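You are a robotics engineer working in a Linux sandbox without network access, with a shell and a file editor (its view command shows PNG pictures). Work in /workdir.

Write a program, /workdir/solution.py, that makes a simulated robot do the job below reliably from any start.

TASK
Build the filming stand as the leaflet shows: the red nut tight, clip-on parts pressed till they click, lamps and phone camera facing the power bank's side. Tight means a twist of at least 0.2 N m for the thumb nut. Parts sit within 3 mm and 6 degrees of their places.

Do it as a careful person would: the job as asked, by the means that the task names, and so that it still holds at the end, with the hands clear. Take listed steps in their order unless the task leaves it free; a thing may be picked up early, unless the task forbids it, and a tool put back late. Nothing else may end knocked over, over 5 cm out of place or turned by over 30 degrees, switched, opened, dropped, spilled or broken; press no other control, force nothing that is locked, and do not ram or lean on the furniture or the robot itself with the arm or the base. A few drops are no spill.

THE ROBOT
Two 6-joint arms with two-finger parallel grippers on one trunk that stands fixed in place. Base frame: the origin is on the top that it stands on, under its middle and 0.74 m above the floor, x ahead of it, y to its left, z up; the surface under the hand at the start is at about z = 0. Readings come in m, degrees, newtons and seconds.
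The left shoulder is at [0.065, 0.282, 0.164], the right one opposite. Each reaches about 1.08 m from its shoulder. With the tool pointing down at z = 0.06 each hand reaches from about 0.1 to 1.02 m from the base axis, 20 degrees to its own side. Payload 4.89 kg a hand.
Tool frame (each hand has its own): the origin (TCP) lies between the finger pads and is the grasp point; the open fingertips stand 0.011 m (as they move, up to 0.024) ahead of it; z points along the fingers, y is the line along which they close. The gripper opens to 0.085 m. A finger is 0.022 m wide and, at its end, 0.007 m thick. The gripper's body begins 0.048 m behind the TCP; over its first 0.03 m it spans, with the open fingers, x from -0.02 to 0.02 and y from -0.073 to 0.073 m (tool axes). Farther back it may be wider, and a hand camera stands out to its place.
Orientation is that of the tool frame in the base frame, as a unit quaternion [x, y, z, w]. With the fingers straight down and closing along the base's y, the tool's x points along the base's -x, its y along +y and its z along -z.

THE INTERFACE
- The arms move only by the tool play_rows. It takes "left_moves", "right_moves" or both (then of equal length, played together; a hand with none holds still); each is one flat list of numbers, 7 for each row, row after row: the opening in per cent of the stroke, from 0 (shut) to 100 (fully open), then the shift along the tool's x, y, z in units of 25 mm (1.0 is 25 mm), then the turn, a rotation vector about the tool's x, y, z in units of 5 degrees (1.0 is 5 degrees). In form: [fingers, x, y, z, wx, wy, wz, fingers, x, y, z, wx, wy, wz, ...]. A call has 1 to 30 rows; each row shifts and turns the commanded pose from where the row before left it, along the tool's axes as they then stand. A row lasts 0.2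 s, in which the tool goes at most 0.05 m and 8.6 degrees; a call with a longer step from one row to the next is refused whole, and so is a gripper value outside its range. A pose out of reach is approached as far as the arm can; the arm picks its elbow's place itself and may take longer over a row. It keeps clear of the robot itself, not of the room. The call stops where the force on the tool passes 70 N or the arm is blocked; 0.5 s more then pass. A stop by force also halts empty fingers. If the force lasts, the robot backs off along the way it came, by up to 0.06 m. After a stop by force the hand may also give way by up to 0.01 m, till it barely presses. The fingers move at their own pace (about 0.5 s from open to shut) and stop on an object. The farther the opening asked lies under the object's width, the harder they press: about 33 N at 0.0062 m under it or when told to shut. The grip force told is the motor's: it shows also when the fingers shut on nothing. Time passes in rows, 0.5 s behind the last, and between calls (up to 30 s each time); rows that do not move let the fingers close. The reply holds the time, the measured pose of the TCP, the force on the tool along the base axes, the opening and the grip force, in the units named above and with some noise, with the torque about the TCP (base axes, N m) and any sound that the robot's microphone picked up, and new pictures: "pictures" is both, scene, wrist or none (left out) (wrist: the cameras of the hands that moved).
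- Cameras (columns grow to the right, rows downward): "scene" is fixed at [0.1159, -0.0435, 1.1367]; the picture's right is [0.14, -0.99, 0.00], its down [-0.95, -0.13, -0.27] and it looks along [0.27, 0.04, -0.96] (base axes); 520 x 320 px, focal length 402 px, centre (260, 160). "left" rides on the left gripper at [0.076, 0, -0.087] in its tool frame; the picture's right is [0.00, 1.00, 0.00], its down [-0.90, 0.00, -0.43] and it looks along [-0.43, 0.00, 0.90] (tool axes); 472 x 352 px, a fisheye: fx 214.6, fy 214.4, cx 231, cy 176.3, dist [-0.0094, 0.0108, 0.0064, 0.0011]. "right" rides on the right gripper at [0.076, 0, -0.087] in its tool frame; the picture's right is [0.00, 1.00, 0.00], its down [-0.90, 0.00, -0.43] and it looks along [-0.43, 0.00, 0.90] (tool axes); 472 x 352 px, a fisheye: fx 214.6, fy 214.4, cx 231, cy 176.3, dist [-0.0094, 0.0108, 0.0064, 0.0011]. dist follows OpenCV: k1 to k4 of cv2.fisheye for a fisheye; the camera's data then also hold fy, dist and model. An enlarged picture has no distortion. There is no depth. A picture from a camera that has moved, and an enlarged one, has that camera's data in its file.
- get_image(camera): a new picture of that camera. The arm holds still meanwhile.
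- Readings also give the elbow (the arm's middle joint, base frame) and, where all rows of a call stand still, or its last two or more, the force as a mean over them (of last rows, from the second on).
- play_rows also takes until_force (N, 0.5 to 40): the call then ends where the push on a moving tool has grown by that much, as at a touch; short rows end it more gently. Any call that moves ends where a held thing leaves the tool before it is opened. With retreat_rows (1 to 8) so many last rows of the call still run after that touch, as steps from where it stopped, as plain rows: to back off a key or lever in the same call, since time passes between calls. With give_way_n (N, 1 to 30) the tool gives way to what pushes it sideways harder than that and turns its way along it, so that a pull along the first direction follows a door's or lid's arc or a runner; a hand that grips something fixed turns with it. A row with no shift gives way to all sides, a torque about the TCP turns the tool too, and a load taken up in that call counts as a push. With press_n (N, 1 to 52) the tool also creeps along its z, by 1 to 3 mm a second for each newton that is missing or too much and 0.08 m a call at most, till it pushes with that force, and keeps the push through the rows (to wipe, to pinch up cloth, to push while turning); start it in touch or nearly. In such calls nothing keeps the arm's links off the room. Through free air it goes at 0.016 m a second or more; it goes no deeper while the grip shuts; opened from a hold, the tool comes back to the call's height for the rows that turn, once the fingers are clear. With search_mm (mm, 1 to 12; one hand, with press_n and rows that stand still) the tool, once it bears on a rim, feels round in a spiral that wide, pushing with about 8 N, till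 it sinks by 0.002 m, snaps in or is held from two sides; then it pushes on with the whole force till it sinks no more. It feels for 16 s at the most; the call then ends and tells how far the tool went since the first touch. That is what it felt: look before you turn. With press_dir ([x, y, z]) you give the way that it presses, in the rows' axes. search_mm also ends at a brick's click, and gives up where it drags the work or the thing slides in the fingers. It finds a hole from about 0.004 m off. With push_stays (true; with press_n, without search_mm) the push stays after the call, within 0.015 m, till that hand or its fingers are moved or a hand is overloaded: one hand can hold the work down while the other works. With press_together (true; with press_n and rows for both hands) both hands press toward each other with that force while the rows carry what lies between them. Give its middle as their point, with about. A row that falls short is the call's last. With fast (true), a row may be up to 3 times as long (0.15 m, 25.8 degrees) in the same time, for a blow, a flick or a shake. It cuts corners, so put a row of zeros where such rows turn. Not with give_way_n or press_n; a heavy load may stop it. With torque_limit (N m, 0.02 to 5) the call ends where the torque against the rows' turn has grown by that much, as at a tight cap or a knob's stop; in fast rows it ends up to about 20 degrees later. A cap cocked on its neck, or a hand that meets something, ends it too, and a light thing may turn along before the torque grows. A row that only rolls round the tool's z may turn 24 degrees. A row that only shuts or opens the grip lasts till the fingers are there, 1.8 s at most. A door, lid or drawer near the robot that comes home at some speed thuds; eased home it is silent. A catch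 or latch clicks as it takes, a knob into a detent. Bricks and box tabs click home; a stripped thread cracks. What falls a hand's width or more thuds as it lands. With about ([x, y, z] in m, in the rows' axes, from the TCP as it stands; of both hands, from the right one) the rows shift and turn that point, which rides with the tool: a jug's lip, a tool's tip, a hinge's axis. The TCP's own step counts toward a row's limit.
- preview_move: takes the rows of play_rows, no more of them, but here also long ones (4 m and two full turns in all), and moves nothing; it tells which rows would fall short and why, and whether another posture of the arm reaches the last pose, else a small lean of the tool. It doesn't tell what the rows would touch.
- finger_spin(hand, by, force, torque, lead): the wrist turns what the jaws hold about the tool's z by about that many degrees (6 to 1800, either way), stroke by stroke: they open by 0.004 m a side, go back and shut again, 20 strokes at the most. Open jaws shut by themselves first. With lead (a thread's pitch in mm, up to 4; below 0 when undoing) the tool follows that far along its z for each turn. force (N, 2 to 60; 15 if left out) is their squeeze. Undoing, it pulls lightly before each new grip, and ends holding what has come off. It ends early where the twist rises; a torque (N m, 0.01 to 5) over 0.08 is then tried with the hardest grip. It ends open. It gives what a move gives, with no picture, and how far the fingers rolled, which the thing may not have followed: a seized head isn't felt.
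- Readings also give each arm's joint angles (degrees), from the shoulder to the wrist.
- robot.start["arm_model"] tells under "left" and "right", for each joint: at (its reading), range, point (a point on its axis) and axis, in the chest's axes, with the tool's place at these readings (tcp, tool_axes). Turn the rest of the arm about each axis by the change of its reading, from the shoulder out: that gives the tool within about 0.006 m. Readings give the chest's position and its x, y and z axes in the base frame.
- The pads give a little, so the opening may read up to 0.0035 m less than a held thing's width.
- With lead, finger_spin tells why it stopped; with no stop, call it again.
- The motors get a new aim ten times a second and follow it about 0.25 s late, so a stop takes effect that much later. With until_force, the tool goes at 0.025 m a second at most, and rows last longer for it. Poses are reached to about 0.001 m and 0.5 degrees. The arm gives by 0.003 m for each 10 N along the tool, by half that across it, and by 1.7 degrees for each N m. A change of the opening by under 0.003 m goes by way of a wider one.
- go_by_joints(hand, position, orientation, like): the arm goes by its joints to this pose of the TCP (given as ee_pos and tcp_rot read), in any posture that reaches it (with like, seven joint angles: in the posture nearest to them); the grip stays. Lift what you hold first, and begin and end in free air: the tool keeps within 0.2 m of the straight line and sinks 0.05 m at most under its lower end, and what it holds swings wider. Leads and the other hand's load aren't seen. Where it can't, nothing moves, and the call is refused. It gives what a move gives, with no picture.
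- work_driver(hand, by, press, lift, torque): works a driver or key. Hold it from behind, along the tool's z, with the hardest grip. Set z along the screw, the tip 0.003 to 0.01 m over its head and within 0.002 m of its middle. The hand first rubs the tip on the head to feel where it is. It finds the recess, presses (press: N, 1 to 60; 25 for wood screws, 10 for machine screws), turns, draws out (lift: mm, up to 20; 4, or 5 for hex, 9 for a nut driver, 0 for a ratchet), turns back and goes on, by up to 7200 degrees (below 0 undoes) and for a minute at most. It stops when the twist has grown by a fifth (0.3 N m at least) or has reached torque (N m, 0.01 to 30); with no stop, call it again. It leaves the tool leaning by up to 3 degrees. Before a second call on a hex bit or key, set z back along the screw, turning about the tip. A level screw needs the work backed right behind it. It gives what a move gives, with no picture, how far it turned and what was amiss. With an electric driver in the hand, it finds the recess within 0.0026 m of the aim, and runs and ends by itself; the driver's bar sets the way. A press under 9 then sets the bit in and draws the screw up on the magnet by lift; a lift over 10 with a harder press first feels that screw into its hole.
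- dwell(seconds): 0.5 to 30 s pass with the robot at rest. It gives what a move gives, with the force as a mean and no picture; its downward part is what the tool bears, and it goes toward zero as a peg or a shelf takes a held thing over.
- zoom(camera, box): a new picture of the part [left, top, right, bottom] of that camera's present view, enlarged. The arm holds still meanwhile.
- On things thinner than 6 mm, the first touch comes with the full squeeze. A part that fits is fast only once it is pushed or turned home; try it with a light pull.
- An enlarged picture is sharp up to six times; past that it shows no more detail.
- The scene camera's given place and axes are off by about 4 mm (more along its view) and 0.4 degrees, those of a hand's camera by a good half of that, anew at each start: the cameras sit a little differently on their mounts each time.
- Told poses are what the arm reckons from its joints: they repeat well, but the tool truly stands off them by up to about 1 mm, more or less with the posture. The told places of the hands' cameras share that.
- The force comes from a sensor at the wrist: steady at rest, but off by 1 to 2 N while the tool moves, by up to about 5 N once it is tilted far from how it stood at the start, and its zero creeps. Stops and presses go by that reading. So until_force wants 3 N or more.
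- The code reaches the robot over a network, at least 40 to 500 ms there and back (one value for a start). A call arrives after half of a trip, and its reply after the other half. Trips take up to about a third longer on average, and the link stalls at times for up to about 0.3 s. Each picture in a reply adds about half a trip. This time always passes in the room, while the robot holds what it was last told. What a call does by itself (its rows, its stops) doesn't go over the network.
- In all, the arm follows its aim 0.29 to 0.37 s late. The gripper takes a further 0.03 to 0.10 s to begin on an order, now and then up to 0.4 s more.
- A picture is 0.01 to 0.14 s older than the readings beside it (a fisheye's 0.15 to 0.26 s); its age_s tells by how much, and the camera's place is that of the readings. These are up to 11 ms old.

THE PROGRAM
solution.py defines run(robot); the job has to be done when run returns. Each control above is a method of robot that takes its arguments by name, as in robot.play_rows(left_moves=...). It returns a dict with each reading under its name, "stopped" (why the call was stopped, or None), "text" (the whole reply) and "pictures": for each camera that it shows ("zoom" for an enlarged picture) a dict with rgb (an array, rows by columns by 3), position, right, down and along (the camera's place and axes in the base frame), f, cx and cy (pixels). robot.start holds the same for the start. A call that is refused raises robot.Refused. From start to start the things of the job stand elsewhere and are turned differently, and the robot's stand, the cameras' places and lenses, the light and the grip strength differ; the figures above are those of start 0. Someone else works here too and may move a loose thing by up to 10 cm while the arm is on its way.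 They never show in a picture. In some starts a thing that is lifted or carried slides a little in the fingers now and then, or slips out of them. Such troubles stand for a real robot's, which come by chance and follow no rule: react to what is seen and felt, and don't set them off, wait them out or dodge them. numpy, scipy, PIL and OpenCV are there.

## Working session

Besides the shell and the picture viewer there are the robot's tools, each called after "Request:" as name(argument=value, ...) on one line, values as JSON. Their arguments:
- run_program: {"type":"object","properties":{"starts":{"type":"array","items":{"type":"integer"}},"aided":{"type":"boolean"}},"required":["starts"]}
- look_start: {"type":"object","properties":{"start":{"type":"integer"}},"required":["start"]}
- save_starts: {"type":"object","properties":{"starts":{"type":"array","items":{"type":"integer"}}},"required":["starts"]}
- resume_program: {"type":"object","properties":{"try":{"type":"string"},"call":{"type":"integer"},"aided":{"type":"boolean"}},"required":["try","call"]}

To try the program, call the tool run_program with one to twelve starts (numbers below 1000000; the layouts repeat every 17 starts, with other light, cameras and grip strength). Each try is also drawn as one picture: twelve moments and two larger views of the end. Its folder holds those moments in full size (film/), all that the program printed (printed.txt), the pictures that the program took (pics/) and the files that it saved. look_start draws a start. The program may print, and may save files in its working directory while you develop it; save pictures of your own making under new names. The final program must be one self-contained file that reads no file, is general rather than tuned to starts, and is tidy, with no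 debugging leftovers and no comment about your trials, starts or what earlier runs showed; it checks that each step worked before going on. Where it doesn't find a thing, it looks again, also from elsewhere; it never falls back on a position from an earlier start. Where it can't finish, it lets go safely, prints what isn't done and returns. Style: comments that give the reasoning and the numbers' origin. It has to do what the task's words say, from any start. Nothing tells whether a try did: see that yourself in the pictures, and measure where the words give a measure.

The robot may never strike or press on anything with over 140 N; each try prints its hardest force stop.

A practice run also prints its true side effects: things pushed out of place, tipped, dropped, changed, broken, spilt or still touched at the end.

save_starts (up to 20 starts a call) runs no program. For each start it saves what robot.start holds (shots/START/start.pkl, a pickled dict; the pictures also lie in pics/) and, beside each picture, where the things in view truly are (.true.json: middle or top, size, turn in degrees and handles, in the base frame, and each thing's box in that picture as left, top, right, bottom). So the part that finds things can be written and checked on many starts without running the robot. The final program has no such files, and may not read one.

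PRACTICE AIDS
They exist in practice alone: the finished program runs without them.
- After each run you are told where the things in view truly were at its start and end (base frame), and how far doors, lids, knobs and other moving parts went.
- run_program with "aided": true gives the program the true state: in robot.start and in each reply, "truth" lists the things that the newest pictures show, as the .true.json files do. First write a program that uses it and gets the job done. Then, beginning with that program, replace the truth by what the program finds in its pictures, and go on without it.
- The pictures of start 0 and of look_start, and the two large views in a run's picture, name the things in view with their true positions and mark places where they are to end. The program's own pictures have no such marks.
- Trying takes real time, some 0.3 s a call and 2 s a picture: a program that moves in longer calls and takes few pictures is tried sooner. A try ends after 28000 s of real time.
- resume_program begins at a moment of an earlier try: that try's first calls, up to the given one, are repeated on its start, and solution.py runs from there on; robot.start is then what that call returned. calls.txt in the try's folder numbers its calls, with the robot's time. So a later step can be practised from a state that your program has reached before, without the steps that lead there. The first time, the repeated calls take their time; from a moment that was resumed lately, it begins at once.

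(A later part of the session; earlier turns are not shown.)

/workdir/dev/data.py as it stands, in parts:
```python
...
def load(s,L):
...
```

```bash
cd /workdir/dev && cat p4_kin.py p5_parts.py p6_arm.py
```

```text
# ----------------------------------------------------------------------------
# The arm's kinematics and its outline
# ----------------------------------------------------------------------------

class Linkage:
    """Closed-form kinematics of one arm, elbow up, with the lengths that the
    robot's arm model gives. The left arm is the right one's mirror image."""

    def __init__(self, start, hand):
        model = start["arm_model"][hand]
        point = np.array(model["point"])
        across = np.array(model["axis"][1])
        self.mirror = np.array([1.0, -1.0 if hand == "left" else 1.0, 1.0])
        self.base = point[0] + start["chest position"]

        def in_plane(v):
            return np.linalg.norm(v - (v @ across) * across)

        self.upper = in_plane(point[3] - point[1])
        self.fore = in_plane(point[4] - point[3])
        self.offset = abs((point[5] - point[0]) @ across)
        self.wrist = abs((point[6] - point[5]) @ model["axis"][5])
        self.tool = abs((np.array(model["tcp"]) - point[5]) @ model["axis"][6])
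        self.limits = np.delete(np.array(model["range"]), 2, axis=0) * DEG

    def joints(self, T):
        """The six joint angles for a tool pose, or None where it is out of reach."""
        x, z = T[:3, 0] * self.mirror, T[:3, 2] * self.mirror
        w = (T[:3, 3] - self.base) * self.mirror - self.tool * z
        radius = np.hypot(w[0], w[1])
        # Within 2 cm of the dead cylinder round the base the first joint races.
        if radius < self.offset + 0.02:
            return None
        swing = np.arctan2(w[1], w[0]) - np.arcsin(self.offset / radius)
        out = np.array([np.cos(swing), np.sin(swing), 0])
        side = np.array([-out[1], out[0], 0])
        z_out, z_side = z @ out, z @ side
        pitch = np.arctan2(-z_out, -z[2])
        link = np.cos(pitch) * out - np.array([0, 0, np.sin(pitch)])
        r, h = w @ out - self.wrist * np.cos(pitch), w[2] + self.wrist * np.sin(pitch)
        bend = (r * r + h * h - self.upper ** 2 - self.fore ** 2) / (2 * self.upper * self.fore)
        if abs(bend) > 0.98 or abs(z_side) > 0.95:
            return None
        elbow = np.arccos(bend)
        lift = np.arctan2(r, h) - np.arctan2(self.fore * np.sin(elbow), self.upper + self.fore * bend)
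        roll = np.arctan2(-np.cross(link, x) @ z, -link @ x)
        q = np.array([swing, lift, elbow, lift + elbow - pitch, np.arccos(z_side), roll])
        inside = (q > self.limits[:, 0] + 3 * DEG) & (q < self.limits[:, 1] - 3 * DEG)
        return q if inside.all() else None

    def forward(self, q):
        """The tool pose and the links as capsules (end, end, radius). The radii
        are those of the arm's housings as the scene camera shows them."""
        up = np.array([0, 0, 1.0])
        out = np.array([np.cos(q[0]), np.sin(q[0]), 0])
        side = np.array([-out[1], out[0], 0])
        elbow = self.upper * (np.sin(q[1]) * out + np.cos(q[1]) * up)
        wrist = elbow + self.fore * (np.sin(q[1] + q[2]) * out + np.cos(q[1] + q[2]) * up)
        pitch = q[1] + q[2] - q[3]
        link = np.cos(pitch) * out - np.sin(pitch) * up
        z = np.cos(q[4]) * side - np.sin(q[4]) * (np.sin(pitch) * out + np.cos(pitch) * up)
        x = -np.cos(q[5]) * link - np.sin(q[5]) * np.cross(z, link)
        knuckle = wrist + self.offset * side
        centre = knuckle + self.wrist * link
        ends = np.array([
            (-0.15 * up, 0.02 * up), (0.04 * side, 0.158 * side),
            (0.138 * side, elbow + 0.138 * side), (elbow + 0.02 * side, elbow + 0.15 * side),
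            (elbow + 0.007 * side, wrist + 0.007 * side), (wrist - 0.013 * side, knuckle),
            (knuckle - 0.015 * link, centre), (centre - 0.02 * z, centre + 0.1 * z)])
        radii = np.array([0.064, 0.062, 0.052, 0.06, 0.042, 0.043, 0.043, 0.043])
        T = np.eye(4)
        x, z = x * self.mirror, z * self.mirror
        T[:3, :3] = np.array([x, np.cross(z, x), z]).T
        T[:3, 3] = (centre + self.tool * z * self.mirror) * self.mirror + self.base
        return T, ends * self.mirror + self.base, radii


# ----------------------------------------------------------------------------
# The kit. Sizes are in mm, measured in close-ups of the parts. Each part's frame
# has z up from its underside and its front (the power bank's side) towards -y.
# ----------------------------------------------------------------------------

def both_sides(x0, x1, *rest):
    return [box(-x1, -x0, *rest), box(x0, x1, *rest)]


SHAPES = {
    "foot": Shape([box(-85, 85, -68, 68, 0, 16, "dark", 1.0)]
                  + frame(0, 30, (16.7, 16.7), (10.6, 10.6), 16, 40, "dark")
                  + frame(0, -36, (51, 27), (47.1, 23.2), 16, 23, "dark"), spacing=2.5),
    "power bank": Shape([box(-46, 46, -22, 22, 0, 22, "yellow", 2.0), box(-29, 29, -3.5, 3.5, 21, 22.05, "dark")]),
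    "column": Shape([box(-18, 18, -18, 18, 102, 106, "metal"), box(-7, 7, -7, 7, 106, 113, "metal", 1.2),
                     disc(0, 0, 3.9, 113, 127, "pale"), box(-10, 10, -10, 10, 0, 102, "pale")]),
    "bar": Shape(both_sides(7.3, 150, -28, 28, 0, 8, "dark", 0.4)
                 + [box(-7.3, 7.3, -28, 6.7, 0, 8, "dark", 0.4), box(-7.3, 7.3, 21.3, 28, 0, 8, "dark", 0.4),
                    box(-20, 20, -20, -14, 8, 18, "pale", 1.2), disc(60, 15, 4, 8, 19, "pale")]
                 + both_sides(114, 130, -2, 6, 8, 18, "pale", 1.2), spacing=2.0),
    "nut": Shape([disc(0, 0, 13.3, 0, 10.6, "red")], [bore(0, 0, 4.1, 10.6), bore(0, 0, 4.1, 0, -1)], 1.0),
    "cradle": Shape([box(-36, 36, -10, 10, 0, 15, "dark"), box(-36, 36, -10, -4.3, 15, 31, "dark"),
                     box(-36, 36, 4.3, 10, 15, 31, "dark")]),
    "microphone": Shape([disc(0, 0, 12.8, 0, 12.6, "dark"), disc(0, 0, 7.85, 12.6, 56, "pale"),
                         disc(0, 0, 7.95, 56, 73, "dark"), disc(0, 0, 7.95, 73, 75, "dark", 6)], spacing=1.2),
    "lamp": Shape([box(-17, 17, -13, 13, 0, 12, "dark"), box(-27, 27, -13, 13, 12, 66, "dark"),
                   box(-27, 27, -20.6, -13, 12, 16.5, "dark"), box(-23, 23, -13.05, -12, 17, 63, "pale")]
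                  + both_sides(23.7, 27, -17.2, -13, 16.5, 60.3, "dark")
                  + both_sides(19.1, 27, -20.6, -17.2, 16.5, 60.3, "dark")),
    "windshield": Shape([disc(0, 0, 15.9, 0, 28.5, "green"), disc(0, 0, 15.9, 28.5, 35, "green", 13.3),
                         disc(0, 0, 13.3, 35, 40, "green", 6.5)], [bore(0, 0, 9, 0, -1)], 1.2),
    "blue filter": Shape([box(-23, 23, -1.5, 1.5, 0, 68, "blue", 0.5)]),
    "orange filter": Shape([box(-23, 23, -1.5, 1.5, 0, 68, "orange", 0.5)]),
    "phone": Shape([box(-68, 68, -4, 4, 0, 66, "purple", 1.5), box(-57, -31, -4.05, -3, 45, 57, "dark"),
                    box(-63, 63, 3, 4.05, 5, 61, "dark")]),
    "block": Shape([box(-120, 120, -50, 50, 0, 10, "wood")]
                   + frame(-35, 29, (75, 11), (68.7, 4.8), 10, 26, "wood")
                   + frame(-79.5, -31, (30.5, 8), (24, 2.3), 10, 26, "wood")
                   + frame(2.5, -31, (30.5, 8), (24, 2.3), 10, 26, "wood")
                   + frame(91.5, 0, (19, 19), (11, 11), 10, 28, "wood"), spacing=3.0),
    "bar rest": Shape(both_sides(84, 96, -35, 35, 0, 12, "wood") + [box(-84, 84, -6, 6, 0, 6, "wood")], spacing=2.0),
    # The leaflet leans; the two finished stands printed at its foot serve to find it.
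    "leaflet": Shape([box(25, 179, 36, 62, -3, 0.3, "ink", 0), box(59, 145, 10, 74, -3, 0.3, "ink", 0),
                      box(-141, -60, 52, 72, -3, 0.05, "ink"), box(-125, -80, 15, 29, -3, 0.05, "ink"),
                      box(-210, 210, 0, 322, -3, 0, "pale"), box(-200, 200, 30, 310, -20, -3, "pale")], spacing=4.0),
}

# How things stand at the start, where that isn't simply upright on the table. The block's
# floor is 10 mm up. The bar lies on its 12 mm high rest, or with one edge on it.
ON_BLOCK = flat(0, 0, 0.01)
RESTS = {"leaflet": [pose(turn=(55 * DEG, 0, 0))], "column": [np.eye(4), ON_BLOCK],
         "phone": [ON_BLOCK], "blue filter": [ON_BLOCK], "orange filter": [ON_BLOCK],
         "bar": [flat(0, 0, 0.011)] + [pose((0, 0, 0.008), (roll * DEG, 0, 0)) for roll in (-15, 15)]}

# Left and right are as the leaflet shows them, from the power bank's side.
NAMES = [name for name in SHAPES if name != "lamp"] + ["left lamp", "right lamp"]

# The robot's middle post with its plate, and the pole that leans back from it
POST = [(Shape([disc(0, 0, 48, 0, 90, "dark"), box(-115, 75, -28, 28, 88, 112, "dark")]), np.eye(4)),
        (Shape([disc(0, 0, 18, 0, 950, "dark")]), pose((-0.004, 0, 0.1), (0, -13.2 * DEG, 0)))]

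STROKE = 0.085


def fingertip(opening):
    """How far the fingertips stand ahead of the TCP: 11 mm when open, more as
    the 57.5 mm links, 37 mm out and 44 mm forward when open, swing in."""
    out = 0.037 - (STROKE - opening) / 2
    return 0.011 + np.sqrt(0.0575 ** 2 - out ** 2) - 0.044


@functools.cache
def gripper(width):
    """The gripper at an opening in whole mm (tool frame, from pictures by the
    other hand): its shape, and points on it to test for collisions."""
    y, tip = width / 2, fingertip(width * MM) / MM
    finger = [(11, y, y + 7.5, tip - 37.5, tip), (8, y + 7.5, y + 13.5, tip - 38, tip - 6),
              (15, y + 1, y + 22, tip - 52, tip - 37.5), (12, y + 18, y + 33, tip - 60, tip - 42),
              (12, (y + 18 + 52) / 2, (y + 33 + 69) / 2, -72, tip - 56), (12, 42, 69, -92, -64),
              (20, (y + 7) / 2, max(y + 10, 21), -66, tip - 50)]
    fingers = [box(-x, x, *sorted((way * a, way * b)), z0, z1, "dark")
               for x, a, b, z0, z1 in finger for way in (-1, 1)]
    body = [box(-20, 20, -24, 24, -66, -48, "dark"), box(-20, 20, -42, 42, -97, -66, "dark"),
            disc(0, 0, 38, -165, -95, "dark"), box(-56, -30, -15, 15, -123, -82, "dark")]
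    camera = [box(38, 70, -5, 5, -126, -100, "dark"), box(62, 100, -15, 15, -118, -82, "dark")]
    points = np.vstack([Shape(fingers[:4]).skin(0.005), Shape(fingers[4:] + body + camera).skin(0.014)])
    return Shape(fingers + body), points


class Thing:
    """Something on the table. T is where it was last seen or put (None if unknown)."""

    def __init__(self, name):
        self.name = name
        self.kind = "lamp" if name.endswith("lamp") else name
        self.shape = SHAPES[self.kind]
        self.skin = self.shape.skin(0.006)
        self.T = None
        self.mounted = False


# ----------------------------------------------------------------------------
# Moving one arm
# ----------------------------------------------------------------------------

class Dropped(Trouble):
    """The held part has left the fingers."""


class Arm:
    """One arm: its readings, what it holds, and its moves."""

    def __init__(self, robot, hand):
        self.robot, self.hand = robot, hand
        self.linkage = Linkage(robot.start, hand)
        self.read(robot.start)
        self.aim = self.T      # the commanded pose, as far as it is known
        self.order = STROKE    # the commanded opening
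        self.load = None       # the Thing in the fingers
        self.hold = None       # its pose in the tool frame
        self.width = 0.0       # the opening at which it was gripped

    def read(self, reply):
        self.reply = reply
        self.T = pose(reply[self.hand + "_ee_pos"],
                      Rotation.from_quat(reply[self.hand + "_tcp_rot"]).as_rotvec())
        self.opening = reply[self.hand + "_opening"]
        self.force = np.array(reply[self.hand + "_wrist_force"])

    def rows(self, poses):
        """Rows that lead from the commanded pose through these poses."""
        rows, at = [], self.aim
        for T in poses:
            step = inv(at) @ T
            rows.append([100 * self.order / STROKE, *step[:3, 3] / 0.025, *turn_of(step) / (5 * DEG)])
            at = T
        return rows

    def play(self, rows, **options):
        moves = {self.hand + "_moves": [float(v) for row in rows for v in row]}
        self.read(self.robot.play_rows(**moves, **options))
        self.check_load()
        return self.reply

    def check_load(self):
        # Fingers that were told to shut go on shutting once the part is gone.
        gone = "left the" in (self.reply["stopped"] or "")
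        if self.load and (gone or self.opening < 0.4 * self.width):
            raise Dropped(f"the {self.load.name} slipped out of the fingers")

    def follow(self, poses, step=0.04, settle=2, **options):
        """Go through the poses along straight lines. Still rows at the end let the
        arm, which lags by 0.3 s, come to rest. Returns why it stopped, if it did."""
        path, at = [], self.aim
        for T in poses:
            distance, angle = apart(at, T)
            count = max(1, int(np.ceil(max(distance / step, angle / (8 * DEG)))))
            path += [between(at, T, k / count) for k in range(1, count + 1)]
            at = T
        far = apart(self.aim, at)[0] > 0.02 or len(path) > 5
        path += [at] * settle
        while path:
            # The arm lags, so a call that ends in mid-path would leave a wrong reading.
            stopped = self.play(self.rows(path[:30]), **options)["stopped"]
            self.aim, path = path[:30][-1], path[30:]
            if stopped:
                self.aim = self.T
                return stopped
        if far:
            self.aim = self.T
        return None

    def go(self, poses, step=0.04, settle=2):
        """A move through free air, which has to arrive."""
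        stopped = self.follow(poses, step, settle)
        distance, angle = apart(self.T, poses[-1])
        if stopped or distance > 0.008 or angle > 4 * DEG:
            self.aim = self.T
            raise Trouble(f"the {self.hand} arm fell short by {distance / MM:.0f} mm ({stopped})")

    def home_in(self, goal, point, tolerance):
        """Bring a point of the tool frame over its place at the goal. The joints
        stick on steps under 1 mm, so each correction goes by way of a small hop."""
        self.go([goal], step=0.01, settle=1)
        for _ in range(6):
            error = apply(goal, point) - apply(self.T, point)
            if np.hypot(*error[:2]) < tolerance:
                return
            target = moved(self.aim, 0.6 * error)
            self.follow([moved(target, (0.0015, 0.0015, 0.003)), target], settle=2)

    def set_fingers(self, opening):
        self.order = float(np.clip(opening, 0, STROKE))
        self.play(self.rows([self.aim]))

    def reaches(self, poses):
        """Whether the robot itself sees no hindrance on a path (30 rows at most)."""
        picks = np.unique(np.linspace(0, len(poses) - 1, 30).round().astype(int))
        moves = [float(v) for row in self.rows([poses[k] for k in picks]) for v in row]
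        return "fall short" not in self.robot.preview_move(**{self.hand + "_moves": moves})["text"]


# ----------------------------------------------------------------------------
# Keeping clear: of the things, the table, the post and the other arm
# ----------------------------------------------------------------------------

LINK_GAP = 0.008    # kept round the links, whose outline is known to about 5 mm
TRAVEL_GAP = 0.018  # kept round the gripper and its load in transit, where corners are cut
# How many balls stand for each link: base, shoulder, upper arm, elbow, forearm, three of the wrist
BALLS = (4, 4, 12, 4, 13, 6, 5, 5)
LINK_OF_BALL = np.repeat(np.arange(len(BALLS)), BALLS)
SHARE_OF_BALL = np.concatenate([np.linspace(0, 1, n) for n in BALLS])[:, None]


def ball_gap(a, b):
    """The least gap between two sets of balls (rows of x, y, z, radius)."""
    return (cdist(a[:, :3], b[:, :3]) - a[:, 3:] - b[:, 3]).min()


class Posture:
    """An arm with its tool at a pose: balls along the links, and points on the
    gripper and on its load. q is None where the pose is out of reach."""

    def __init__(self, arm, T, opening, load=None, hold=None, q=None):
        self.T = T
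        self.q = arm.linkage.joints(T) if q is None else q
        if self.q is None:
            return
        _, ends, radii = arm.linkage.forward(self.q)
        ends = ends[LINK_OF_BALL]
        self.links = np.column_stack([ends[:, 0] + SHARE_OF_BALL * (ends[:, 1] - ends[:, 0]), radii[LINK_OF_BALL]])
        self.hand = apply(T, gripper(round(opening / MM))[1])
        self.cargo = apply(T @ hold, load.skin) if load else np.zeros((0, 3))
        points = np.vstack([self.hand[::7], self.cargo[::7]])
        self.tool = np.column_stack([points, np.full(len(points), 0.006)])
        self.balls = np.vstack([self.links, self.tool])


def shape_gap(shape, T, points, radii=0.0, within=0.05):
    """The least gap between a shape and points or balls; no more than 'within' is told."""
    local = apply(inv(T), points)
    radii = np.broadcast_to(radii, len(points))
    near = (np.abs(local - shape.centre) - (shape.high - shape.centre)).max(1) - radii < within
    return min(within, (shape.distance(local[near]) - radii[near]).min()) if near.any() else within


class Room:
    """Both arms and all things, and ways for an arm to go between them."""

    def __init__(self, robot):
        self.robot = robot
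        self.arms = {hand: Arm(robot, hand) for hand in HANDS}
        self.things = {name: Thing(name) for name in NAMES}

    def other(self, arm):
        return self.arms["left" if arm.hand == "right" else "right"]

    def standing(self, *skip):
        """(shape, pose) of each thing whose place is known, but for the held and these."""
        away = list(skip) + [arm.load for arm in self.arms.values()]
        return [(t.shape, t.T) for t in self.things.values() if t.T is not None and t not in away]

    def posture(self, arm, T=None):
        """The arm as it stands, or with its tool at T."""
        q = np.delete(arm.reply[arm.hand + "_joint angles"], 2) * DEG if T is None else None
        opening = arm.width if arm.load else max(arm.opening, arm.order)
        return Posture(arm, arm.T if T is None else T, opening, arm.load, arm.hold, q)

    def gap(self, arm, posture, things, cargo=True):
        """The gap round the gripper (and its load, if that counts); negative where
        it or a link would touch anything but the other arm's moving links."""
        if posture.q is None:
            return -1.0
        links = posture.links
        moving, wrist = links[LINK_OF_BALL > 0], links[LINK_OF_BALL > 4]
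        base = self.other(arm).linkage.base
        other_base = np.array([[base[0], base[1], z, 0.066] for z in (0, 0.06, 0.12, 0.18)])
        fixed = np.vstack([links[LINK_OF_BALL < 3], other_base])
        # The wall stands behind the leaflet, and other furniture beyond the table's ends.
        reach = posture.balls
        if (min(ball_gap(np.vstack([wrist, posture.tool]), fixed), (moving[:, 2] - moving[:, 3]).min()) < LINK_GAP
                or ball_gap(posture.tool, links[LINK_OF_BALL == 4]) < 0
                or (reach[:, 0] + reach[:, 3]).max() > 0.76 or (abs(reach[:, 1]) + reach[:, 3]).max() > 0.78):
            return -1.0
        points = np.vstack([posture.hand, posture.cargo]) if cargo else posture.hand
        least = min(0.05, points[:, 2].min())
        for shape, T in things + POST:
            to = apply(T, shape.centre)
            if (np.linalg.norm(moving[:, :3] - to, axis=1) - moving[:, 3]).min() < shape.reach + LINK_GAP:
                if shape_gap(shape, T, moving[:, :3], moving[:, 3], LINK_GAP) < LINK_GAP:
                    return -1.0
            if np.linalg.norm(to - posture.T[:3, 3]) < shape.reach + 0.25:
                least = min(least, shape_gap(shape, T, points, within=least))
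                if least <= 0:
                    return -1.0
        return least

    def sweep(self, arm, start, end):
        """Poses from start to end with the joints turning evenly, which keeps them
        within their ranges and bows the path round the arm's base."""
        a, b = arm.linkage.joints(start), arm.linkage.joints(end)
        if a is None or b is None:
            return None
        count = int(max(apart(start, end)[0] / 0.03, np.abs(b - a).max() / (7 * DEG))) + 1
        poses = []
        for s in np.linspace(0, 1, count + 1):
            T = arm.linkage.forward(a + s * (b - a))[0]
            T[2, 3] = (1 - s) * start[2, 3] + s * end[2, 3]
            poses.append(T)
        return poses

    def routes(self, arm, goal):
        """Clear paths to the goal, the lowest first: up, across and down, either
        directly or by way of the open space before the arm."""
        start, things = arm.T, self.standing()
        low = min(start[2, 3], goal[2, 3])

        def upright(T, height):
            return [raised(T, dz) for dz in np.linspace(0, max(height - T[2, 3], 0), 6)[1:]]

        def clear(poses, need):
            return all(self.gap(arm, self.posture(arm, T), things) >= need for T in poses)

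        for roundabout, height in itertools.product((False, True), np.arange(low, 0.56, 0.03)):
            up, down = upright(start, height), upright(goal, height)[::-1] + [goal]
            stops = [up[-1], down[0]]
            if roundabout:
                q = arm.linkage.joints(up[-1])
                if q is None:
                    continue
                stops.insert(1, self.pose_by_base(arm, 20 * DEG, 0.36, height, q[5]))
            legs = [self.sweep(arm, a, b) for a, b in zip(stops, stops[1:])]
            if None in legs:
                continue
            across = sum(legs, [])
            if clear(across[::2] + across[-1:], TRAVEL_GAP) and clear(up + down, 0.5 * MM):
                # A repeated pose is a still row, which keeps the corner from being cut.
                yield up[-1:] * 2 + across[1:] + down[:1] + [goal], up + across + down

    @staticmethod
    def pose_by_base(arm, swing, out, height, roll):
        """The tool pointing down, with the arm swung inwards and its wrist rolled so far."""
        link = arm.linkage
        local = apply(flat(0, 0, 0, swing), (out, link.offset, 0)) * link.mirror
        return tool_down((*(link.base + local)[:2], height), (swing - roll) * link.mirror[1])

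    def parks(self, arm, balls, things):
        """Poses at which the arm is out of the way of these balls, outermost first."""
        roll = np.clip(arm.reply[arm.hand + "_joint angles"][6], -160, 160) * DEG
        for height, out, swing in itertools.product((0.45, 0.62), (0.4, 0.26), (-20, 0, -45, 20, 45, 70)):
            T = self.pose_by_base(arm, swing * DEG, out, height, roll)
            posture = self.posture(arm, T)
            if self.gap(arm, posture, things) > TRAVEL_GAP and ball_gap(posture.balls, balls) > 0.025:
                yield T

    def make_way(self, arm, postures):
        """Park the other arm if it is in the way of these postures; False if it can't be."""
        other, balls = self.other(arm), np.vstack([p.balls for p in postures])
        if ball_gap(self.posture(other).balls, balls) > 0.025:
            return True
        here = self.posture(arm).balls
        for park in self.parks(other, balls, self.standing()):
            for path, checked in itertools.islice(self.routes(other, park), 1):
                if all(ball_gap(self.posture(other, T).balls, here) > 0.02 for T in checked):
                    other.go(path)
                    return True
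        return False

    def travel(self, arm, goal, then=()):
        """Take the tool to the goal. 'then' holds the poses that come after it,
        for which the other arm has to make way as well."""
        for path, checked in itertools.islice(self.routes(arm, goal), 0, None, 2):
            postures = [self.posture(arm, T) for T in checked[::2] + [goal] + list(then)]
            if self.make_way(arm, [p for p in postures if p.q is not None]) and arm.reaches(path + list(then)):
                arm.go(path, step=0.035 if arm.load else 0.045)
                return
        raise Trouble(f"the {arm.hand} arm finds no clear way to {np.round(goal[:3, 3], 2)}")
```

```bash
cd /workdir/dev && cat p7_eyes.py p8_find.py fake.py truth.py data.py x_survey.py build.sh dbg.py grid.py; cat /tmp/t.py /tmp/run2.sh
```

```text
# ----------------------------------------------------------------------------
# Taking pictures
# ----------------------------------------------------------------------------

class Eyes:
    """The three cameras. mounts holds each one's true pose in its told frame."""

    def __init__(self, room):
        self.room, self.robot = room, room.robot
        pictures = self.robot.start["pictures"]
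        self.lenses = pictures
        self.mounts = {camera: np.eye(4) for camera in pictures}
        self.in_tool = {hand: inv(arm.T) @ camera_pose(pictures[hand]) for hand, arm in room.arms.items()}

    def screens(self):
        """The robot's own parts, as shapes that may hide something."""
        screens = list(POST)
        for arm in self.room.arms.values():
            screens.append((gripper(round(min(arm.opening, STROKE) / MM))[0], arm.T))
            screens.append((Shape([disc(0, 0, 76, 0, 25, "dark")]), flat(*arm.linkage.base[:2])))
            _, ends, radii = arm.linkage.forward(self.room.posture(arm).q)
            for (a, b), radius in zip(ends, radii / MM + 4):
                z = unit(b - a)
                turn = unit(np.cross((0, 0, 1), z) + (1e-9, 0, 0)) * np.arccos(np.clip(z[2], -1, 1))
                length = np.linalg.norm(b - a) / MM
                # The last link ends at the gripper; its end must not swallow the hand's camera.
                beyond = 0 if np.linalg.norm(b - arm.T[:3, 3]) < 0.16 else radius
                screens.append((Shape([disc(0, 0, radius, -0.5 * radius, length + beyond, "dark")]), pose(a, turn)))
        return screens

    def take(self, camera, window):
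        picture = self.robot.zoom(camera=camera, box=[int(round(v)) for v in window])["pictures"]["zoom"]
        return View(picture, camera, self.mounts, self.screens())

    def raw_pixels(self, camera, points):
        """Where points lie in a camera's whole picture; the hands' fisheyes are
        equidistant to within 1 per cent, which is enough to frame a part."""
        lens = self.lenses[camera]
        T = camera_pose(lens) if camera == "scene" else self.room.arms[camera].T @ self.in_tool[camera]
        local = apply(inv(T), points)
        off = np.hypot(local[:, :1], local[:, 1:2])
        radius = off / local[:, 2:] if camera == "scene" else np.arctan2(off, local[:, 2:])
        return unit(local[:, :2]) * radius * lens["f"] + (lens["cx"], lens["cy"])

    def close_up(self, camera, points, border=6):
        """An enlarged picture that frames the points."""
        size = np.array(self.lenses[camera]["rgb"].shape[1::-1])
        pixels = self.raw_pixels(camera, np.asarray(points))
        low, high = np.clip(pixels.min(0) - border, 0, size), np.clip(pixels.max(0) + border, 0, size)
        # Past six times there is no more detail; past 50 degrees a flat picture is too stretched.
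        half = np.clip((high - low) / 2, size.min() / 10, size / 2 if camera == "scene" else 130)
        middle = np.clip((low + high) / 2, half, size - half)
        return self.take(camera, [*(middle - half), *(middle + half)])

    def calibrate(self, hand, views, thing):
        """Find the camera's true place on the hand from pictures of one thing, taken
        with the hand turned different ways: only the true place makes them agree."""
        views = [v for v in views if v.inside(v.project(apply(thing.T, thing.skin))).mean() > 0.9]
        for span in (0.012, 0.004, 0.001):
            free = freedoms(thing.T, x=span, y=span, rz=2 * span, z=span, rx=0.01, ry=0.01)
            fits = [Fit(thing.shape, thing.T, [view], free, self.room.standing(thing), 4) for view in views]
            traces = [t for fit in fits if fit.score > 0.85 * np.median([f.score for f in fits]) for t in fit.traces]

            def misfit(x):
                # The mounts are said to be off by about 2.5 mm and 0.25 degrees.
                parts = [x[:3] / (2.5 * MM), x[3:6] / (0.25 * DEG)]
                for t in traces:
                    pixels = t.view.project(apply(thing.T @ flat(x[6], x[7], 0, x[8]), t.local),
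                                            t.view.told @ pose(x[:3], x[3:6]))
                    gap = ((pixels - t.pixels) * t.normal).sum(1) - t.gap
                    parts.append(gap * t.sure * t.weight / (1 + t.gap ** 2) / 3)
                return np.concatenate(parts)

            x = least_squares(misfit, np.zeros(9), x_scale=MM).x
            self.mounts[hand] = pose(x[:3], x[3:6])
            thing.T = thing.T @ flat(x[6], x[7], 0, x[8])


# ----------------------------------------------------------------------------
# Finding a thing whose place is not known
# ----------------------------------------------------------------------------

CELL = 0.0025
TABLE = (0.0, -0.58, 0.72, 0.58)  # the part of the table that is searched: x and y, from and to


def tint_maps(tint, views, others, area, levels):
    """Maps of the area at these heights: the share of the views that see the
    tint there. Only where a thing of that tint really is do all views agree."""
    size = tuple(int((area[k + 2] - area[k]) / CELL) for k in (0, 1))
    sums = np.zeros((len(levels), size[1], size[0], 2), np.float32)
    for view in views:
        valid = view.open_table(others)
        layers = cv2.GaussianBlur(np.dstack([view.tints[tint] / np.float32(255) * valid, valid]),
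                                  (0, 0), 0.4 * CELL * view.f / view.eye[2])
        lens = np.array([[view.f, 0, view.centre[0]], [0, view.f, view.centre[1]], [0, 0, 1]])
        for total, z in zip(sums, levels):
            plane = np.array([[CELL, 0, area[0]], [0, CELL, area[1]], [0, 0, z], [0, 0, 1]])
            total += cv2.warpPerspective(layers, lens @ inv(view.T)[:3] @ plane, size,
                                         flags=cv2.INTER_LINEAR | cv2.WARP_INVERSE_MAP)
    return (sums[..., 0] / (sums[..., 1] + 0.25)) ** 2


def sightings(shape, rest, views, others, area, yaws, count):
    """The poses (rest, turned by one of the yaws and shifted) at which the shape
    is best filled by its main tint while a band round it is free of it."""
    tint = shape.tints[0]
    body = Shape([s for s in shape.solids if s["tint"] == tint])
    heights = apply(rest, body.skin(0.02))[:, 2]
    levels = np.linspace(heights.min() + 0.003, heights.max() - 0.002, 2 + int(np.ptp(heights) / 0.018))
    maps = tint_maps(tint, views, others, area, levels)
    middle = apply(rest, body.centre) * (1, 1, 0)
    half = int((body.reach + 0.016) / CELL)
    across = np.stack(np.meshgrid(*[np.arange(-half, half + 1) * CELL] * 2), -1).reshape(-1, 2)
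    local = apply(inv(rest), np.vstack([np.column_stack([across + middle[:2], np.full(len(across), z)]) for z in levels]))
    depth = body.distance(local)
    # The mark of bare metal spreads beyond it; of print, only the paper round it counts.
    gap = 0.008 if tint == "metal" else 0.004
    inside, band = depth < 0.5 * CELL, (depth > gap) & (depth < gap + 0.008)
    if tint == "ink":
        band &= abs(local[:, 2]) < 0.003
    kernels = (inside / inside.sum() - band / band.sum()).astype(np.float32).reshape(len(levels), 2 * half + 1, -1)
    best, turned = np.zeros(maps.shape[1:]), np.zeros(maps.shape[1:])
    # The step moves the shape's far end by 6 mm.
    for yaw in np.arange(*yaws, 0.006 / body.reach):
        spin = cv2.getRotationMatrix2D((half, half), -yaw / DEG, 1)
        score = sum(cv2.filter2D(m, -1, cv2.warpAffine(k, spin, k.shape), borderType=cv2.BORDER_CONSTANT)
                    for m, k in zip(maps, kernels))
        turned[score > best] = yaw
        best = np.maximum(best, score)
    found = []
    while len(found) < count and best.max() > max([0.05] + [0.5 * s for s, _ in found]):
        row, column = np.unravel_index(best.argmax(), best.shape)
        place = flat(area[0] + column * CELL, area[1] + row * CELL, 0, turned[row, column])
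        found.append((best[row, column], place @ pose(-middle) @ rest))
        cv2.circle(best, (int(column), int(row)), 8, 0, -1)
    return found


def likeness(shape, T, views, others=()):
    """0 to 1: how well the pictures show each of the shape's tints where it should be."""
    skin, shares = shape.skin(0.004), {}
    points = apply(T, skin)
    for view in views:
        pixels = view.project(points)
        seen = view.inside(pixels)
        seen[seen] = ~view.blocked(points[seen], others)
        if seen.any():
            eye = apply(inv(T), view.eye)
            depth, solid = shape.first_hit(eye, skin[seen], 0.0)
            # Points near the outline are left out: a ray must pass through 1.5 mm of the thing.
            solid_enough = np.isfinite(depth) & np.isfinite(shape.first_hit(eye, skin[seen], 0.7 * MM)[0])
            for tint in set(shape.tints[solid[solid_enough]]):
                at = pixels[seen][solid_enough & (shape.tints[solid] == tint)]
                shares.setdefault(tint, []).extend(sample(view.tints[tint], at) / 255)
    weights = [min(len(values), 20) for values in shares.values()]
    return np.average([np.mean(values) for values in shares.values()], weights=weights) if shares else 0.0


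def settle(thing, T, views, others, span):
    """The fit of a thing that stands or lies near the pose T."""
    shape = thing.shape
    axes = flat(*apply(T, shape.centre), yaw_of(T))
    spans = dict(x=span, y=span)
    if not (shape.round.all() and abs(T[2, 2]) > 0.9):
        spans["rz"] = min(span / shape.reach, 15 * DEG)
    if thing.kind != "bar":
        return Fit(shape, T, views, freedoms(axes, **spans, z=0.0004), others, searched=len(spans))
    # The bar may lie askew, half on its rest.
    slant = dict(z=0.004, rx=8 * DEG, ry=2 * DEG)
    for first, then in ((spans, slant), (slant, spans), (spans, slant)):
        fit = Fit(shape, T, views, freedoms(axes, **first, **then), others)
        T = fit.T
    return fit


def locate(thing, views, others, area=TABLE):
    """The likeliest pose of the thing in these pictures, and its merit (0 to 1)."""
    shape, tint = thing.shape, thing.shape.tints[0]
    alike = [(s, T) for s, T in others if s.tints[0] in (tint, "ink")]
    yaws, turns = (0, np.pi), (0, np.pi)
    if thing.kind == "leaflet":  # it stands at the back and faces the robot
        area, yaws, turns = (0.45, *area[1:]), (-130 * DEG, -50 * DEG), (0,)
    elif shape.round.all():
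        yaws, turns = (0, 1e-6), (0,)
    elif thing.kind == "column":
        yaws, turns = (0, 1e-6), np.arange(0, 90, 15) * DEG
    rests = RESTS.get(thing.kind, [np.eye(4)])
    best = (0.0, None)
    for score, T in sightings(shape, rests[0], views, alike, area, yaws, 4):
        near = [v for v in views if v.inside(v.project(apply(T, shape.centre)), -shape.reach * v.f / v.eye[2])]
        for turn, rest in itertools.product(turns, rests):
            start = turned(T @ inv(rests[0]) @ rest, turn, shape.centre)
            fit = settle(thing, start, near, others, 0.007)
            merit = fit.score * likeness(shape, fit.T, near, others) * min(1.0, score / 0.3)
            best = max(best, (merit, fit.T), key=lambda pair: pair[0])
    return best


"""Kinematic stand-in for the robot (no physics, blank pictures) for planning tests."""
import pickle, json, numpy as np
from scipy.spatial.transform import Rotation
def truth_of(s):
    return sum([json.load(open(f'/workdir/shots/{s}/pics/000_{c}.true.json'))['things'] for c in ('scene','left','right')],[])
class Fake:
    class Refused(Exception): pass
    def __init__(self,s,L):
        self.L=L; self.start=pickle.load(open(f'/workdir/shots/{s}/start.pkl','rb')); self.start['truth']=truth_of(s)
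        self.state={k:v for k,v in self.start.items() if k.startswith(('left','right'))}
        self.link={h:L.Linkage(self.start,h) for h in L.HANDS}
        self.T={h:L.pose(self.start[h+'_ee_pos'],Rotation.from_quat(self.start[h+'_tcp_rot']).as_rotvec()) for h in L.HANDS}
        self.in_tool={h:L.inv(self.T[h])@L.camera_pose(self.start['pictures'][h]) for h in L.HANDS}
        self.calls=0; self.rows=0; self.width={h:0 for h in L.HANDS}
    def play_rows(self,left_moves=None,right_moves=None,**o):
        L=self.L; self.calls+=1
        for h,m in (('left',left_moves),('right',right_moves)):
            if m is None: continue
            m=np.array(m).reshape(-1,7); assert len(m)<=30; self.rows+=len(m)
            for r in m:
                assert np.linalg.norm(r[1:4])*0.025<=0.05 and np.linalg.norm(r[4:])*5<=8.6+(16 if abs(r[4:6]).max()<1e-6 else 0),r
                self.T[h]=self.T[h]@L.pose(r[1:4]*0.025,r[4:]*5*L.DEG)
            q=self.link[h].joints(self.T[h]); assert q is not None,self.T[h]
            self.state[h+'_ee_pos']=list(self.T[h][:3,3]); self.state[h+'_tcp_rot']=list(Rotation.from_matrix(self.T[h][:3,:3]).as_quat())
            self.state[h+'_joint angles']=list(np.insert(q,2,0)/L.DEG); self.state[h+'_opening']=max(self.width[h],m[-1,0]/100*0.085)
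        return dict(self.state,stopped=None,text='')
    def preview_move(self,**o): return dict(text='every row is in reach')
    def zoom(self,camera,box):
        T=self.T[camera]@self.in_tool[camera]
        return dict(pictures=dict(zoom=dict(rgb=np.zeros((8,8,3),'uint8'),position=T[:3,3],right=T[:3,0],down=T[:3,1],along=T[:3,2],f=300,cx=4,cy=4)))
TRUE={'cast foot':'foot','power bank':'power bank','cross bar':'bar','purple phone':'phone','blue filter':'blue filter','orange filter':'orange filter','square column':'column','thumb nut':'nut','phone cradle':'cradle','video lamp':'lamp','microphone':'microphone','foam windshield':'windshield','leaflet':'leaflet','slotted block':'block','bar rest':'bar rest'}
def true_poses(things):
    out={}
    seen=set()
    for t in things:
        key=(t['name'],tuple(t['centre']))
        if key in seen or t['name'] not in TRUE: continue
        seen.add(key)
        k=TRUE[t['name']]; c=t['centre']
        T=flat(c[0],c[1],t['foot_top_z'][0],t['yaw']*DEG)
        if k=='lamp':
            T=T@pose((0,0.0038,0)); k='left lamp' if 'left lamp' not in out else 'right lamp'
        if k=='leaflet': T=T@pose((0,-0.0945,0.002),(55*DEG,0,0))
        if k=='bar': T[2,3]=c[2]-0.01
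        out[k]=T
    return out

"""Offline access to the survey data."""
import pickle, glob, numpy as np, importlib, sys
sys.path.insert(0,'/workdir/dev')
import fake
def load(s,L):
    d=pickle.load(open(glob.glob(f'/workdir/runs/01[23]_start{s}/survey.pkl')[0],'rb'))
    robot=fake.Fake(s%17,L); robot.start=d['start']
    room=L.Room(robot); eyes=L.Eyes(room); views=[]
    for v in d['views']:
        for h,a in room.arms.items(): a.read(v['arms'][h])
        T=v['told']
        w=L.View(dict(rgb=v['rgb'],position=T[:3,3],right=T[:3,0],down=T[:3,1],along=T[:3,2],f=v['f'],cx=v['centre'][0]+.5,cy=v['centre'][1]+.5),v['camera'],eyes.mounts,eyes.screens())
        w.spot=v['spot']; w.arms=v['arms']; views.append(w)
    ns=dict(vars(L)); exec(open('/workdir/dev/truth.py').read(),ns)
    truth=ns['true_poses'](d['start']['truth']+fake.truth_of(s%17)[:0])
    for n,T in ns['true_poses'](fake.truth_of(s%17)).items(): truth.setdefault(n,T)
    return room,eyes,views,truth
def run(robot):
    import pickle
    room=Room(robot); eyes=Eyes(room); out=[]
    def keep(v,k): out.append(dict(spot=k,rgb=v.rgb,camera=v.camera,told=v.told,f=v.f,centre=v.centre,arms={h:{q:w for q,w in a.reply.items() if q.startswith(h)} for h,a in room.arms.items()}))
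    tiles=[[(x+a*0.18,y+b*0.2,0.03) for a in (-1,0,1) for b in (-1,0,1)] for x in (0.19,0.53) for y in (-0.37,0,0.37)]
    def aimed(at): return tool_down(at,0,np.arctan2(0.38-at[0],0.55)-10*DEG)
    home={}
    for h,a in room.arms.items():
        q=a.linkage.joints(a.T)
        home[h]=aimed(room.pose_by_base(a,q[0],0.42,0.44,0)[:3,3])
        a.go([raised(a.T,max(0,0.40-a.T[2,3])),home[h]])
    k=0
    for h,a in room.arms.items():
        for t in tiles:
            if t[4][1]*a.T[1,3]>=0: keep(eyes.close_up(h,t,0),k)
        k+=1
    for h,a in room.arms.items():
        room.travel(a,aimed((0.28,0.04,0.42) if h=='left' else (0.49,-0.02,0.44)))
        for t in tiles: keep(eyes.close_up(h,t,0),k)
        k+=1
        room.travel(a,home[h])
    truth=robot.start['truth']
    if isinstance(truth,dict): truth=sum([v if isinstance(v,list) else v['things'] for v in truth.values()],[])
    for n,T in true_poses(truth).items(): room.things[n].T=T
    foot=room.things['foot']
    try:
      for h,a in room.arms.items():
        got=[]
        for yaw in (0,100,-100,180,50,-50,140,-140):
            if len(got)==3: break
            T=tool_down(foot.T[:3,3]+(0,0,0.19),yaw*DEG)@pose((-0.04,0,0))
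            if room.gap(a,room.posture(a,T),room.standing())<TRAVEL_GAP: continue
            try: room.travel(a,T)
            except Trouble as e: print(h,yaw,e); continue
            got.append(yaw)
            keep(eyes.close_up(h,apply(foot.T,foot.skin)),'cal')
        print(h,got)
    finally:
        pickle.dump(dict(views=out,start={k:v for k,v in robot.start.items()}),open('survey.pkl','wb'))
#!/bin/bash
# build.sh [extra.py]: lib.py = parts; solution.py = parts + extra
cd /workdir; cat dev/p[0-9]*.py > dev/lib.py; cat dev/lib.py "$@" > solution.py
import numpy as np, cv2
def overlay(view,items,gamma=0.6,scale=1,others=()):
    from lib import Trace
    im=(255*(view.rgb/255.)**gamma).astype('uint8')
    im=cv2.resize(im,None,fx=scale,fy=scale,interpolation=cv2.INTER_CUBIC)
    for shape,T in items:
        t=Trace(view,shape,T,others,0.001)
        for p,o in zip(t.pixels,t.outline):
            x,y=np.rint((p+0.5)*scale-0.5).astype(int)
            im[y:y+2,x:x+2]=(255,0,0) if o else (0,200,255)
    return im
import sys
from PIL import Image, ImageDraw
import numpy as np
def grid(fs,c,out,s=1,gamma=1):
    ims=[Image.open(f).convert('RGB') if isinstance(f,str) else Image.fromarray(f) for f in fs]
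    w=max(i.width for i in ims);h=max(i.height for i in ims)
    G=Image.new('RGB',(w*c,h*((len(ims)+c-1)//c)))
    for i,im in enumerate(ims):
        if gamma!=1: im=Image.fromarray((255*(np.asarray(im)/255.)**gamma).astype('uint8'))
        if isinstance(fs[i],str): ImageDraw.Draw(im).text((2,2),fs[i].split('/')[-1],fill=(255,255,0))
        G.paste(im,(i%c*w,i//c*h))
    if s!=1: G=G.resize((int(G.width*s),int(G.height*s)),Image.LANCZOS)
    G.save(out)
if __name__=='__main__':
    grid(sys.argv[5:],int(sys.argv[2]),sys.argv[1],float(sys.argv[3]),float(sys.argv[4]))
import sys,time; sys.path.insert(0,'/workdir/dev')
import lib as L, data, numpy as np, cv2, grid
from lib import *
order=['foot','bar','block','bar rest','left lamp','right lamp','cradle','microphone','power bank','nut','windshield','phone','blue filter','orange filter','column']
for s in map(int,sys.argv[1:]):
    room,eyes,allviews,truth=data.load(s,L)
    views=[v for v in allviews if v.spot!='cal']
    t0=time.time(); line=[]
    def go(n):
        th=room.things[n]; m,T=locate(th,views,room.standing(th)); th.T=T
        if T is None: line.append(f'{n}: NONE'); return
        ts=[truth['left lamp'],truth['right lamp']] if 'lamp' in n else [truth[n]]
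        W=min(ts,key=lambda W:np.linalg.norm(W[:3,3]-T[:3,3]))
        d=np.linalg.norm(apply(W,th.shape.centre)-apply(T,th.shape.centre))/MM
        sym={'column':90,'cradle':180,'power bank':180,'blue filter':180,'orange filter':180,'bar rest':180}.get(n,360)
        a=0 if th.shape.round.all() else ((yaw_of(T)-yaw_of(W))/DEG+sym/2)%sym-sym/2
        bad='***' if d>3 or abs(a)>3 else ''
        line.append(f'{bad}{n[:5]} {m:.2f}'+(f' {d:.1f}mm {a:.0f}d' if bad else '')+(f' lean{lean_of(T)/DEG:.0f}' if n=='bar' else ''))
    for n in ('leaflet','foot'): go(n)
    for h in HANDS:
        eyes.calibrate(h,[v for v in allviews if v.camera==h],room.things['foot'])
        line.append(f"{np.round(eyes.mounts[h][:3,3]/MM,1)}{np.round(turn_of(eyes.mounts[h])/DEG,2)} foot{np.round((room.things['foot'].T-truth['foot'])[:2,3]/MM,1)}")
    line.append('\n   ')
    for n in order[1:]: go(n)
    print(s,f'{time.time()-t0:.0f}s',', '.join(line),flush=True)
#!/bin/bash
# run2.sh script "args1" "args2"
export OMP_NUM_THREADS=1 OPENBLAS_NUM_THREADS=1 PYTHONDONTWRITEBYTECODE=1
python3 $1 $2 > /tmp/o1 2>&1 & python3 $1 $3 > /tmp/o2 2>&1; wait; cat /tmp/o1 /tmp/o2
```

View /workdir/start0/pics/000_scene.png

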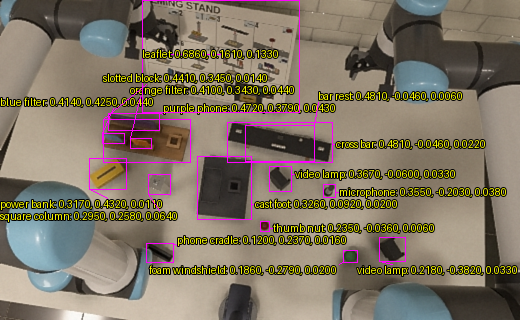

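```bash
cd /workdir && ls runs runs/004_start0 runs/013_start26 pics | head -120; python3 - <<'E'
import json
d=json.load(open('/workdir/shots/0/pics/000_scene.true.json'))
for t in d['things']: print({k:v for k,v in t.items() if k not in('box',)})
E
```

```text
pics:

runs:
002_start0
003_start0
004_start0
005_start3
006_start0
007_start7
008_start7
009_start12
010_start29
011_start17
011_start18
011_start19
011_start20
011_start21
011_start22
011_start23
011_start24
011_start25
012_start17
012_start18
012_start19
012_start20
012_start21
012_start22
012_start23
012_start24
012_start25
013_start26
013_start27
013_start28
013_start29
013_start30
013_start31
013_start32
013_start33

runs/004_start0:
bank_0.pkl
bank_0.png
bar_0.pkl
bar_0.png
barl_0.pkl
barl_0.png
barm_0.pkl
barm_0.png
barm_1.pkl
barm_1.png
barm_2.pkl
barm_2.png
barr_0.pkl
barr_0.png
barr_1.pkl
barr_1.png
barr_2.pkl
barr_2.png
block_0.pkl
block_0.png
block_1.pkl
block_1.png
calls.txt
col_0.pkl
col_0.png
col_1.pkl
col_1.png
col_2.pkl
col_2.png
film
film.png
foot_0.pkl
foot_0.png
foot_1.pkl
foot_1.png
foot_2.pkl
foot_2.png
foot_3.pkl
foot_3.png
lamp_0.pkl
lamp_0.png
lamp_1.pkl
lamp_1.png
lamp_2.pkl
lamp_2.png
lamp_3.pkl
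lamp_3.png
lamp_4.pkl
lamp_4.png
mic_0.pkl
mic_0.png
mic_1.pkl
mic_1.png
nut_0.pkl
nut_0.png
nut_1.pkl
nut_1.png
pics
printed.txt
solution.py

runs/013_start26:
calls.txt
film
film.png
pics
printed.txt
solution.py
survey.pkl
{'name': 'cast foot', 'centre': [0.326, 0.092, 0.02], 'size': [0.17, 0.136, 0.04], 'yaw': -178.0, 'tilt': 0, 'foot_top_z': [0.0, 0.04]}
{'name': 'power bank', 'centre': [0.317, 0.432, 0.011], 'size': [0.092, 0.044, 0.022], 'yaw': -46.0, 'tilt': 0, 'foot_top_z': [0.0, 0.022]}
{'name': 'cross bar', 'centre': [0.481, -0.046, 0.022], 'size': [0.3, 0.056, 0.02], 'yaw': -95.0, 'tilt': 0, 'foot_top_z': [0.012, 0.032]}
{'name': 'purple phone', 'centre': [0.472, 0.379, 0.043], 'size': [0.136, 0.008, 0.066], 'yaw': -93.0, 'tilt': 0, 'foot_top_z': [0.01, 0.076]}
{'name': 'blue filter', 'centre': [0.414, 0.425, 0.044], 'size': [0.046, 0.003, 0.068], 'yaw': -93.0, 'tilt': 0, 'foot_top_z': [0.01, 0.078]}
{'name': 'orange filter', 'centre': [0.41, 0.343, 0.044], 'size': [0.046, 0.003, 0.068], 'yaw': -93.0, 'tilt': 0, 'foot_top_z': [0.01, 0.078]}
{'name': 'square column', 'centre': [0.295, 0.258, 0.064], 'size': [0.036, 0.036, 0.128], 'yaw': 81.0, 'tilt': 0, 'foot_top_z': [0.0, 0.128]}
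{'name': 'thumb nut', 'centre': [0.235, -0.036, 0.006], 'size': [0.027, 0.027, 0.011], 'yaw': 50.0, 'tilt': 0, 'foot_top_z': [0.0, 0.011]}
{'name': 'phone cradle', 'centre': [0.12, 0.237, 0.016], 'size': [0.072, 0.02, 0.031], 'yaw': 71.0, 'tilt': 0, 'foot_top_z': [0.0, 0.031]}
{'name': 'video lamp', 'centre': [0.218, -0.382, 0.033], 'size': [0.054, 0.034, 0.066], 'yaw': 37.0, 'tilt': 0, 'foot_top_z': [0.0, 0.066]}
{'name': 'video lamp', 'centre': [0.367, -0.06, 0.033], 'size': [0.054, 0.034, 0.066], 'yaw': 48.0, 'tilt': 0, 'foot_top_z': [0.0, 0.066]}
{'name': 'microphone', 'centre': [0.355, -0.203, 0.038], 'size': [0.026, 0.026, 0.075], 'yaw': 62.0, 'tilt': 0, 'foot_top_z': [0.0, 0.075]}
{'name': 'foam windshield', 'centre': [0.186, -0.279, 0.02], 'size': [0.032, 0.032, 0.04], 'yaw': -81.0, 'tilt': 0, 'foot_top_z': [0.0, 0.04]}
{'name': 'leaflet', 'centre': [0.686, 0.161, 0.133], 'size': [0.42, 0.193, 0.265], 'yaw': -92.0, 'tilt': 0, 'foot_top_z': [0.0, 0.265]}
{'name': 'slotted block', 'centre': [0.441, 0.345, 0.014], 'size': [0.24, 0.1, 0.028], 'yaw': -93.0, 'tilt': 0, 'foot_top_z': [0.0, 0.028]}
{'name': 'bar rest', 'centre': [0.481, -0.046, 0.006], 'size': [0.192, 0.07, 0.012], 'yaw': -95.0, 'tilt': 0, 'foot_top_z': [0.0, 0.012]}
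```

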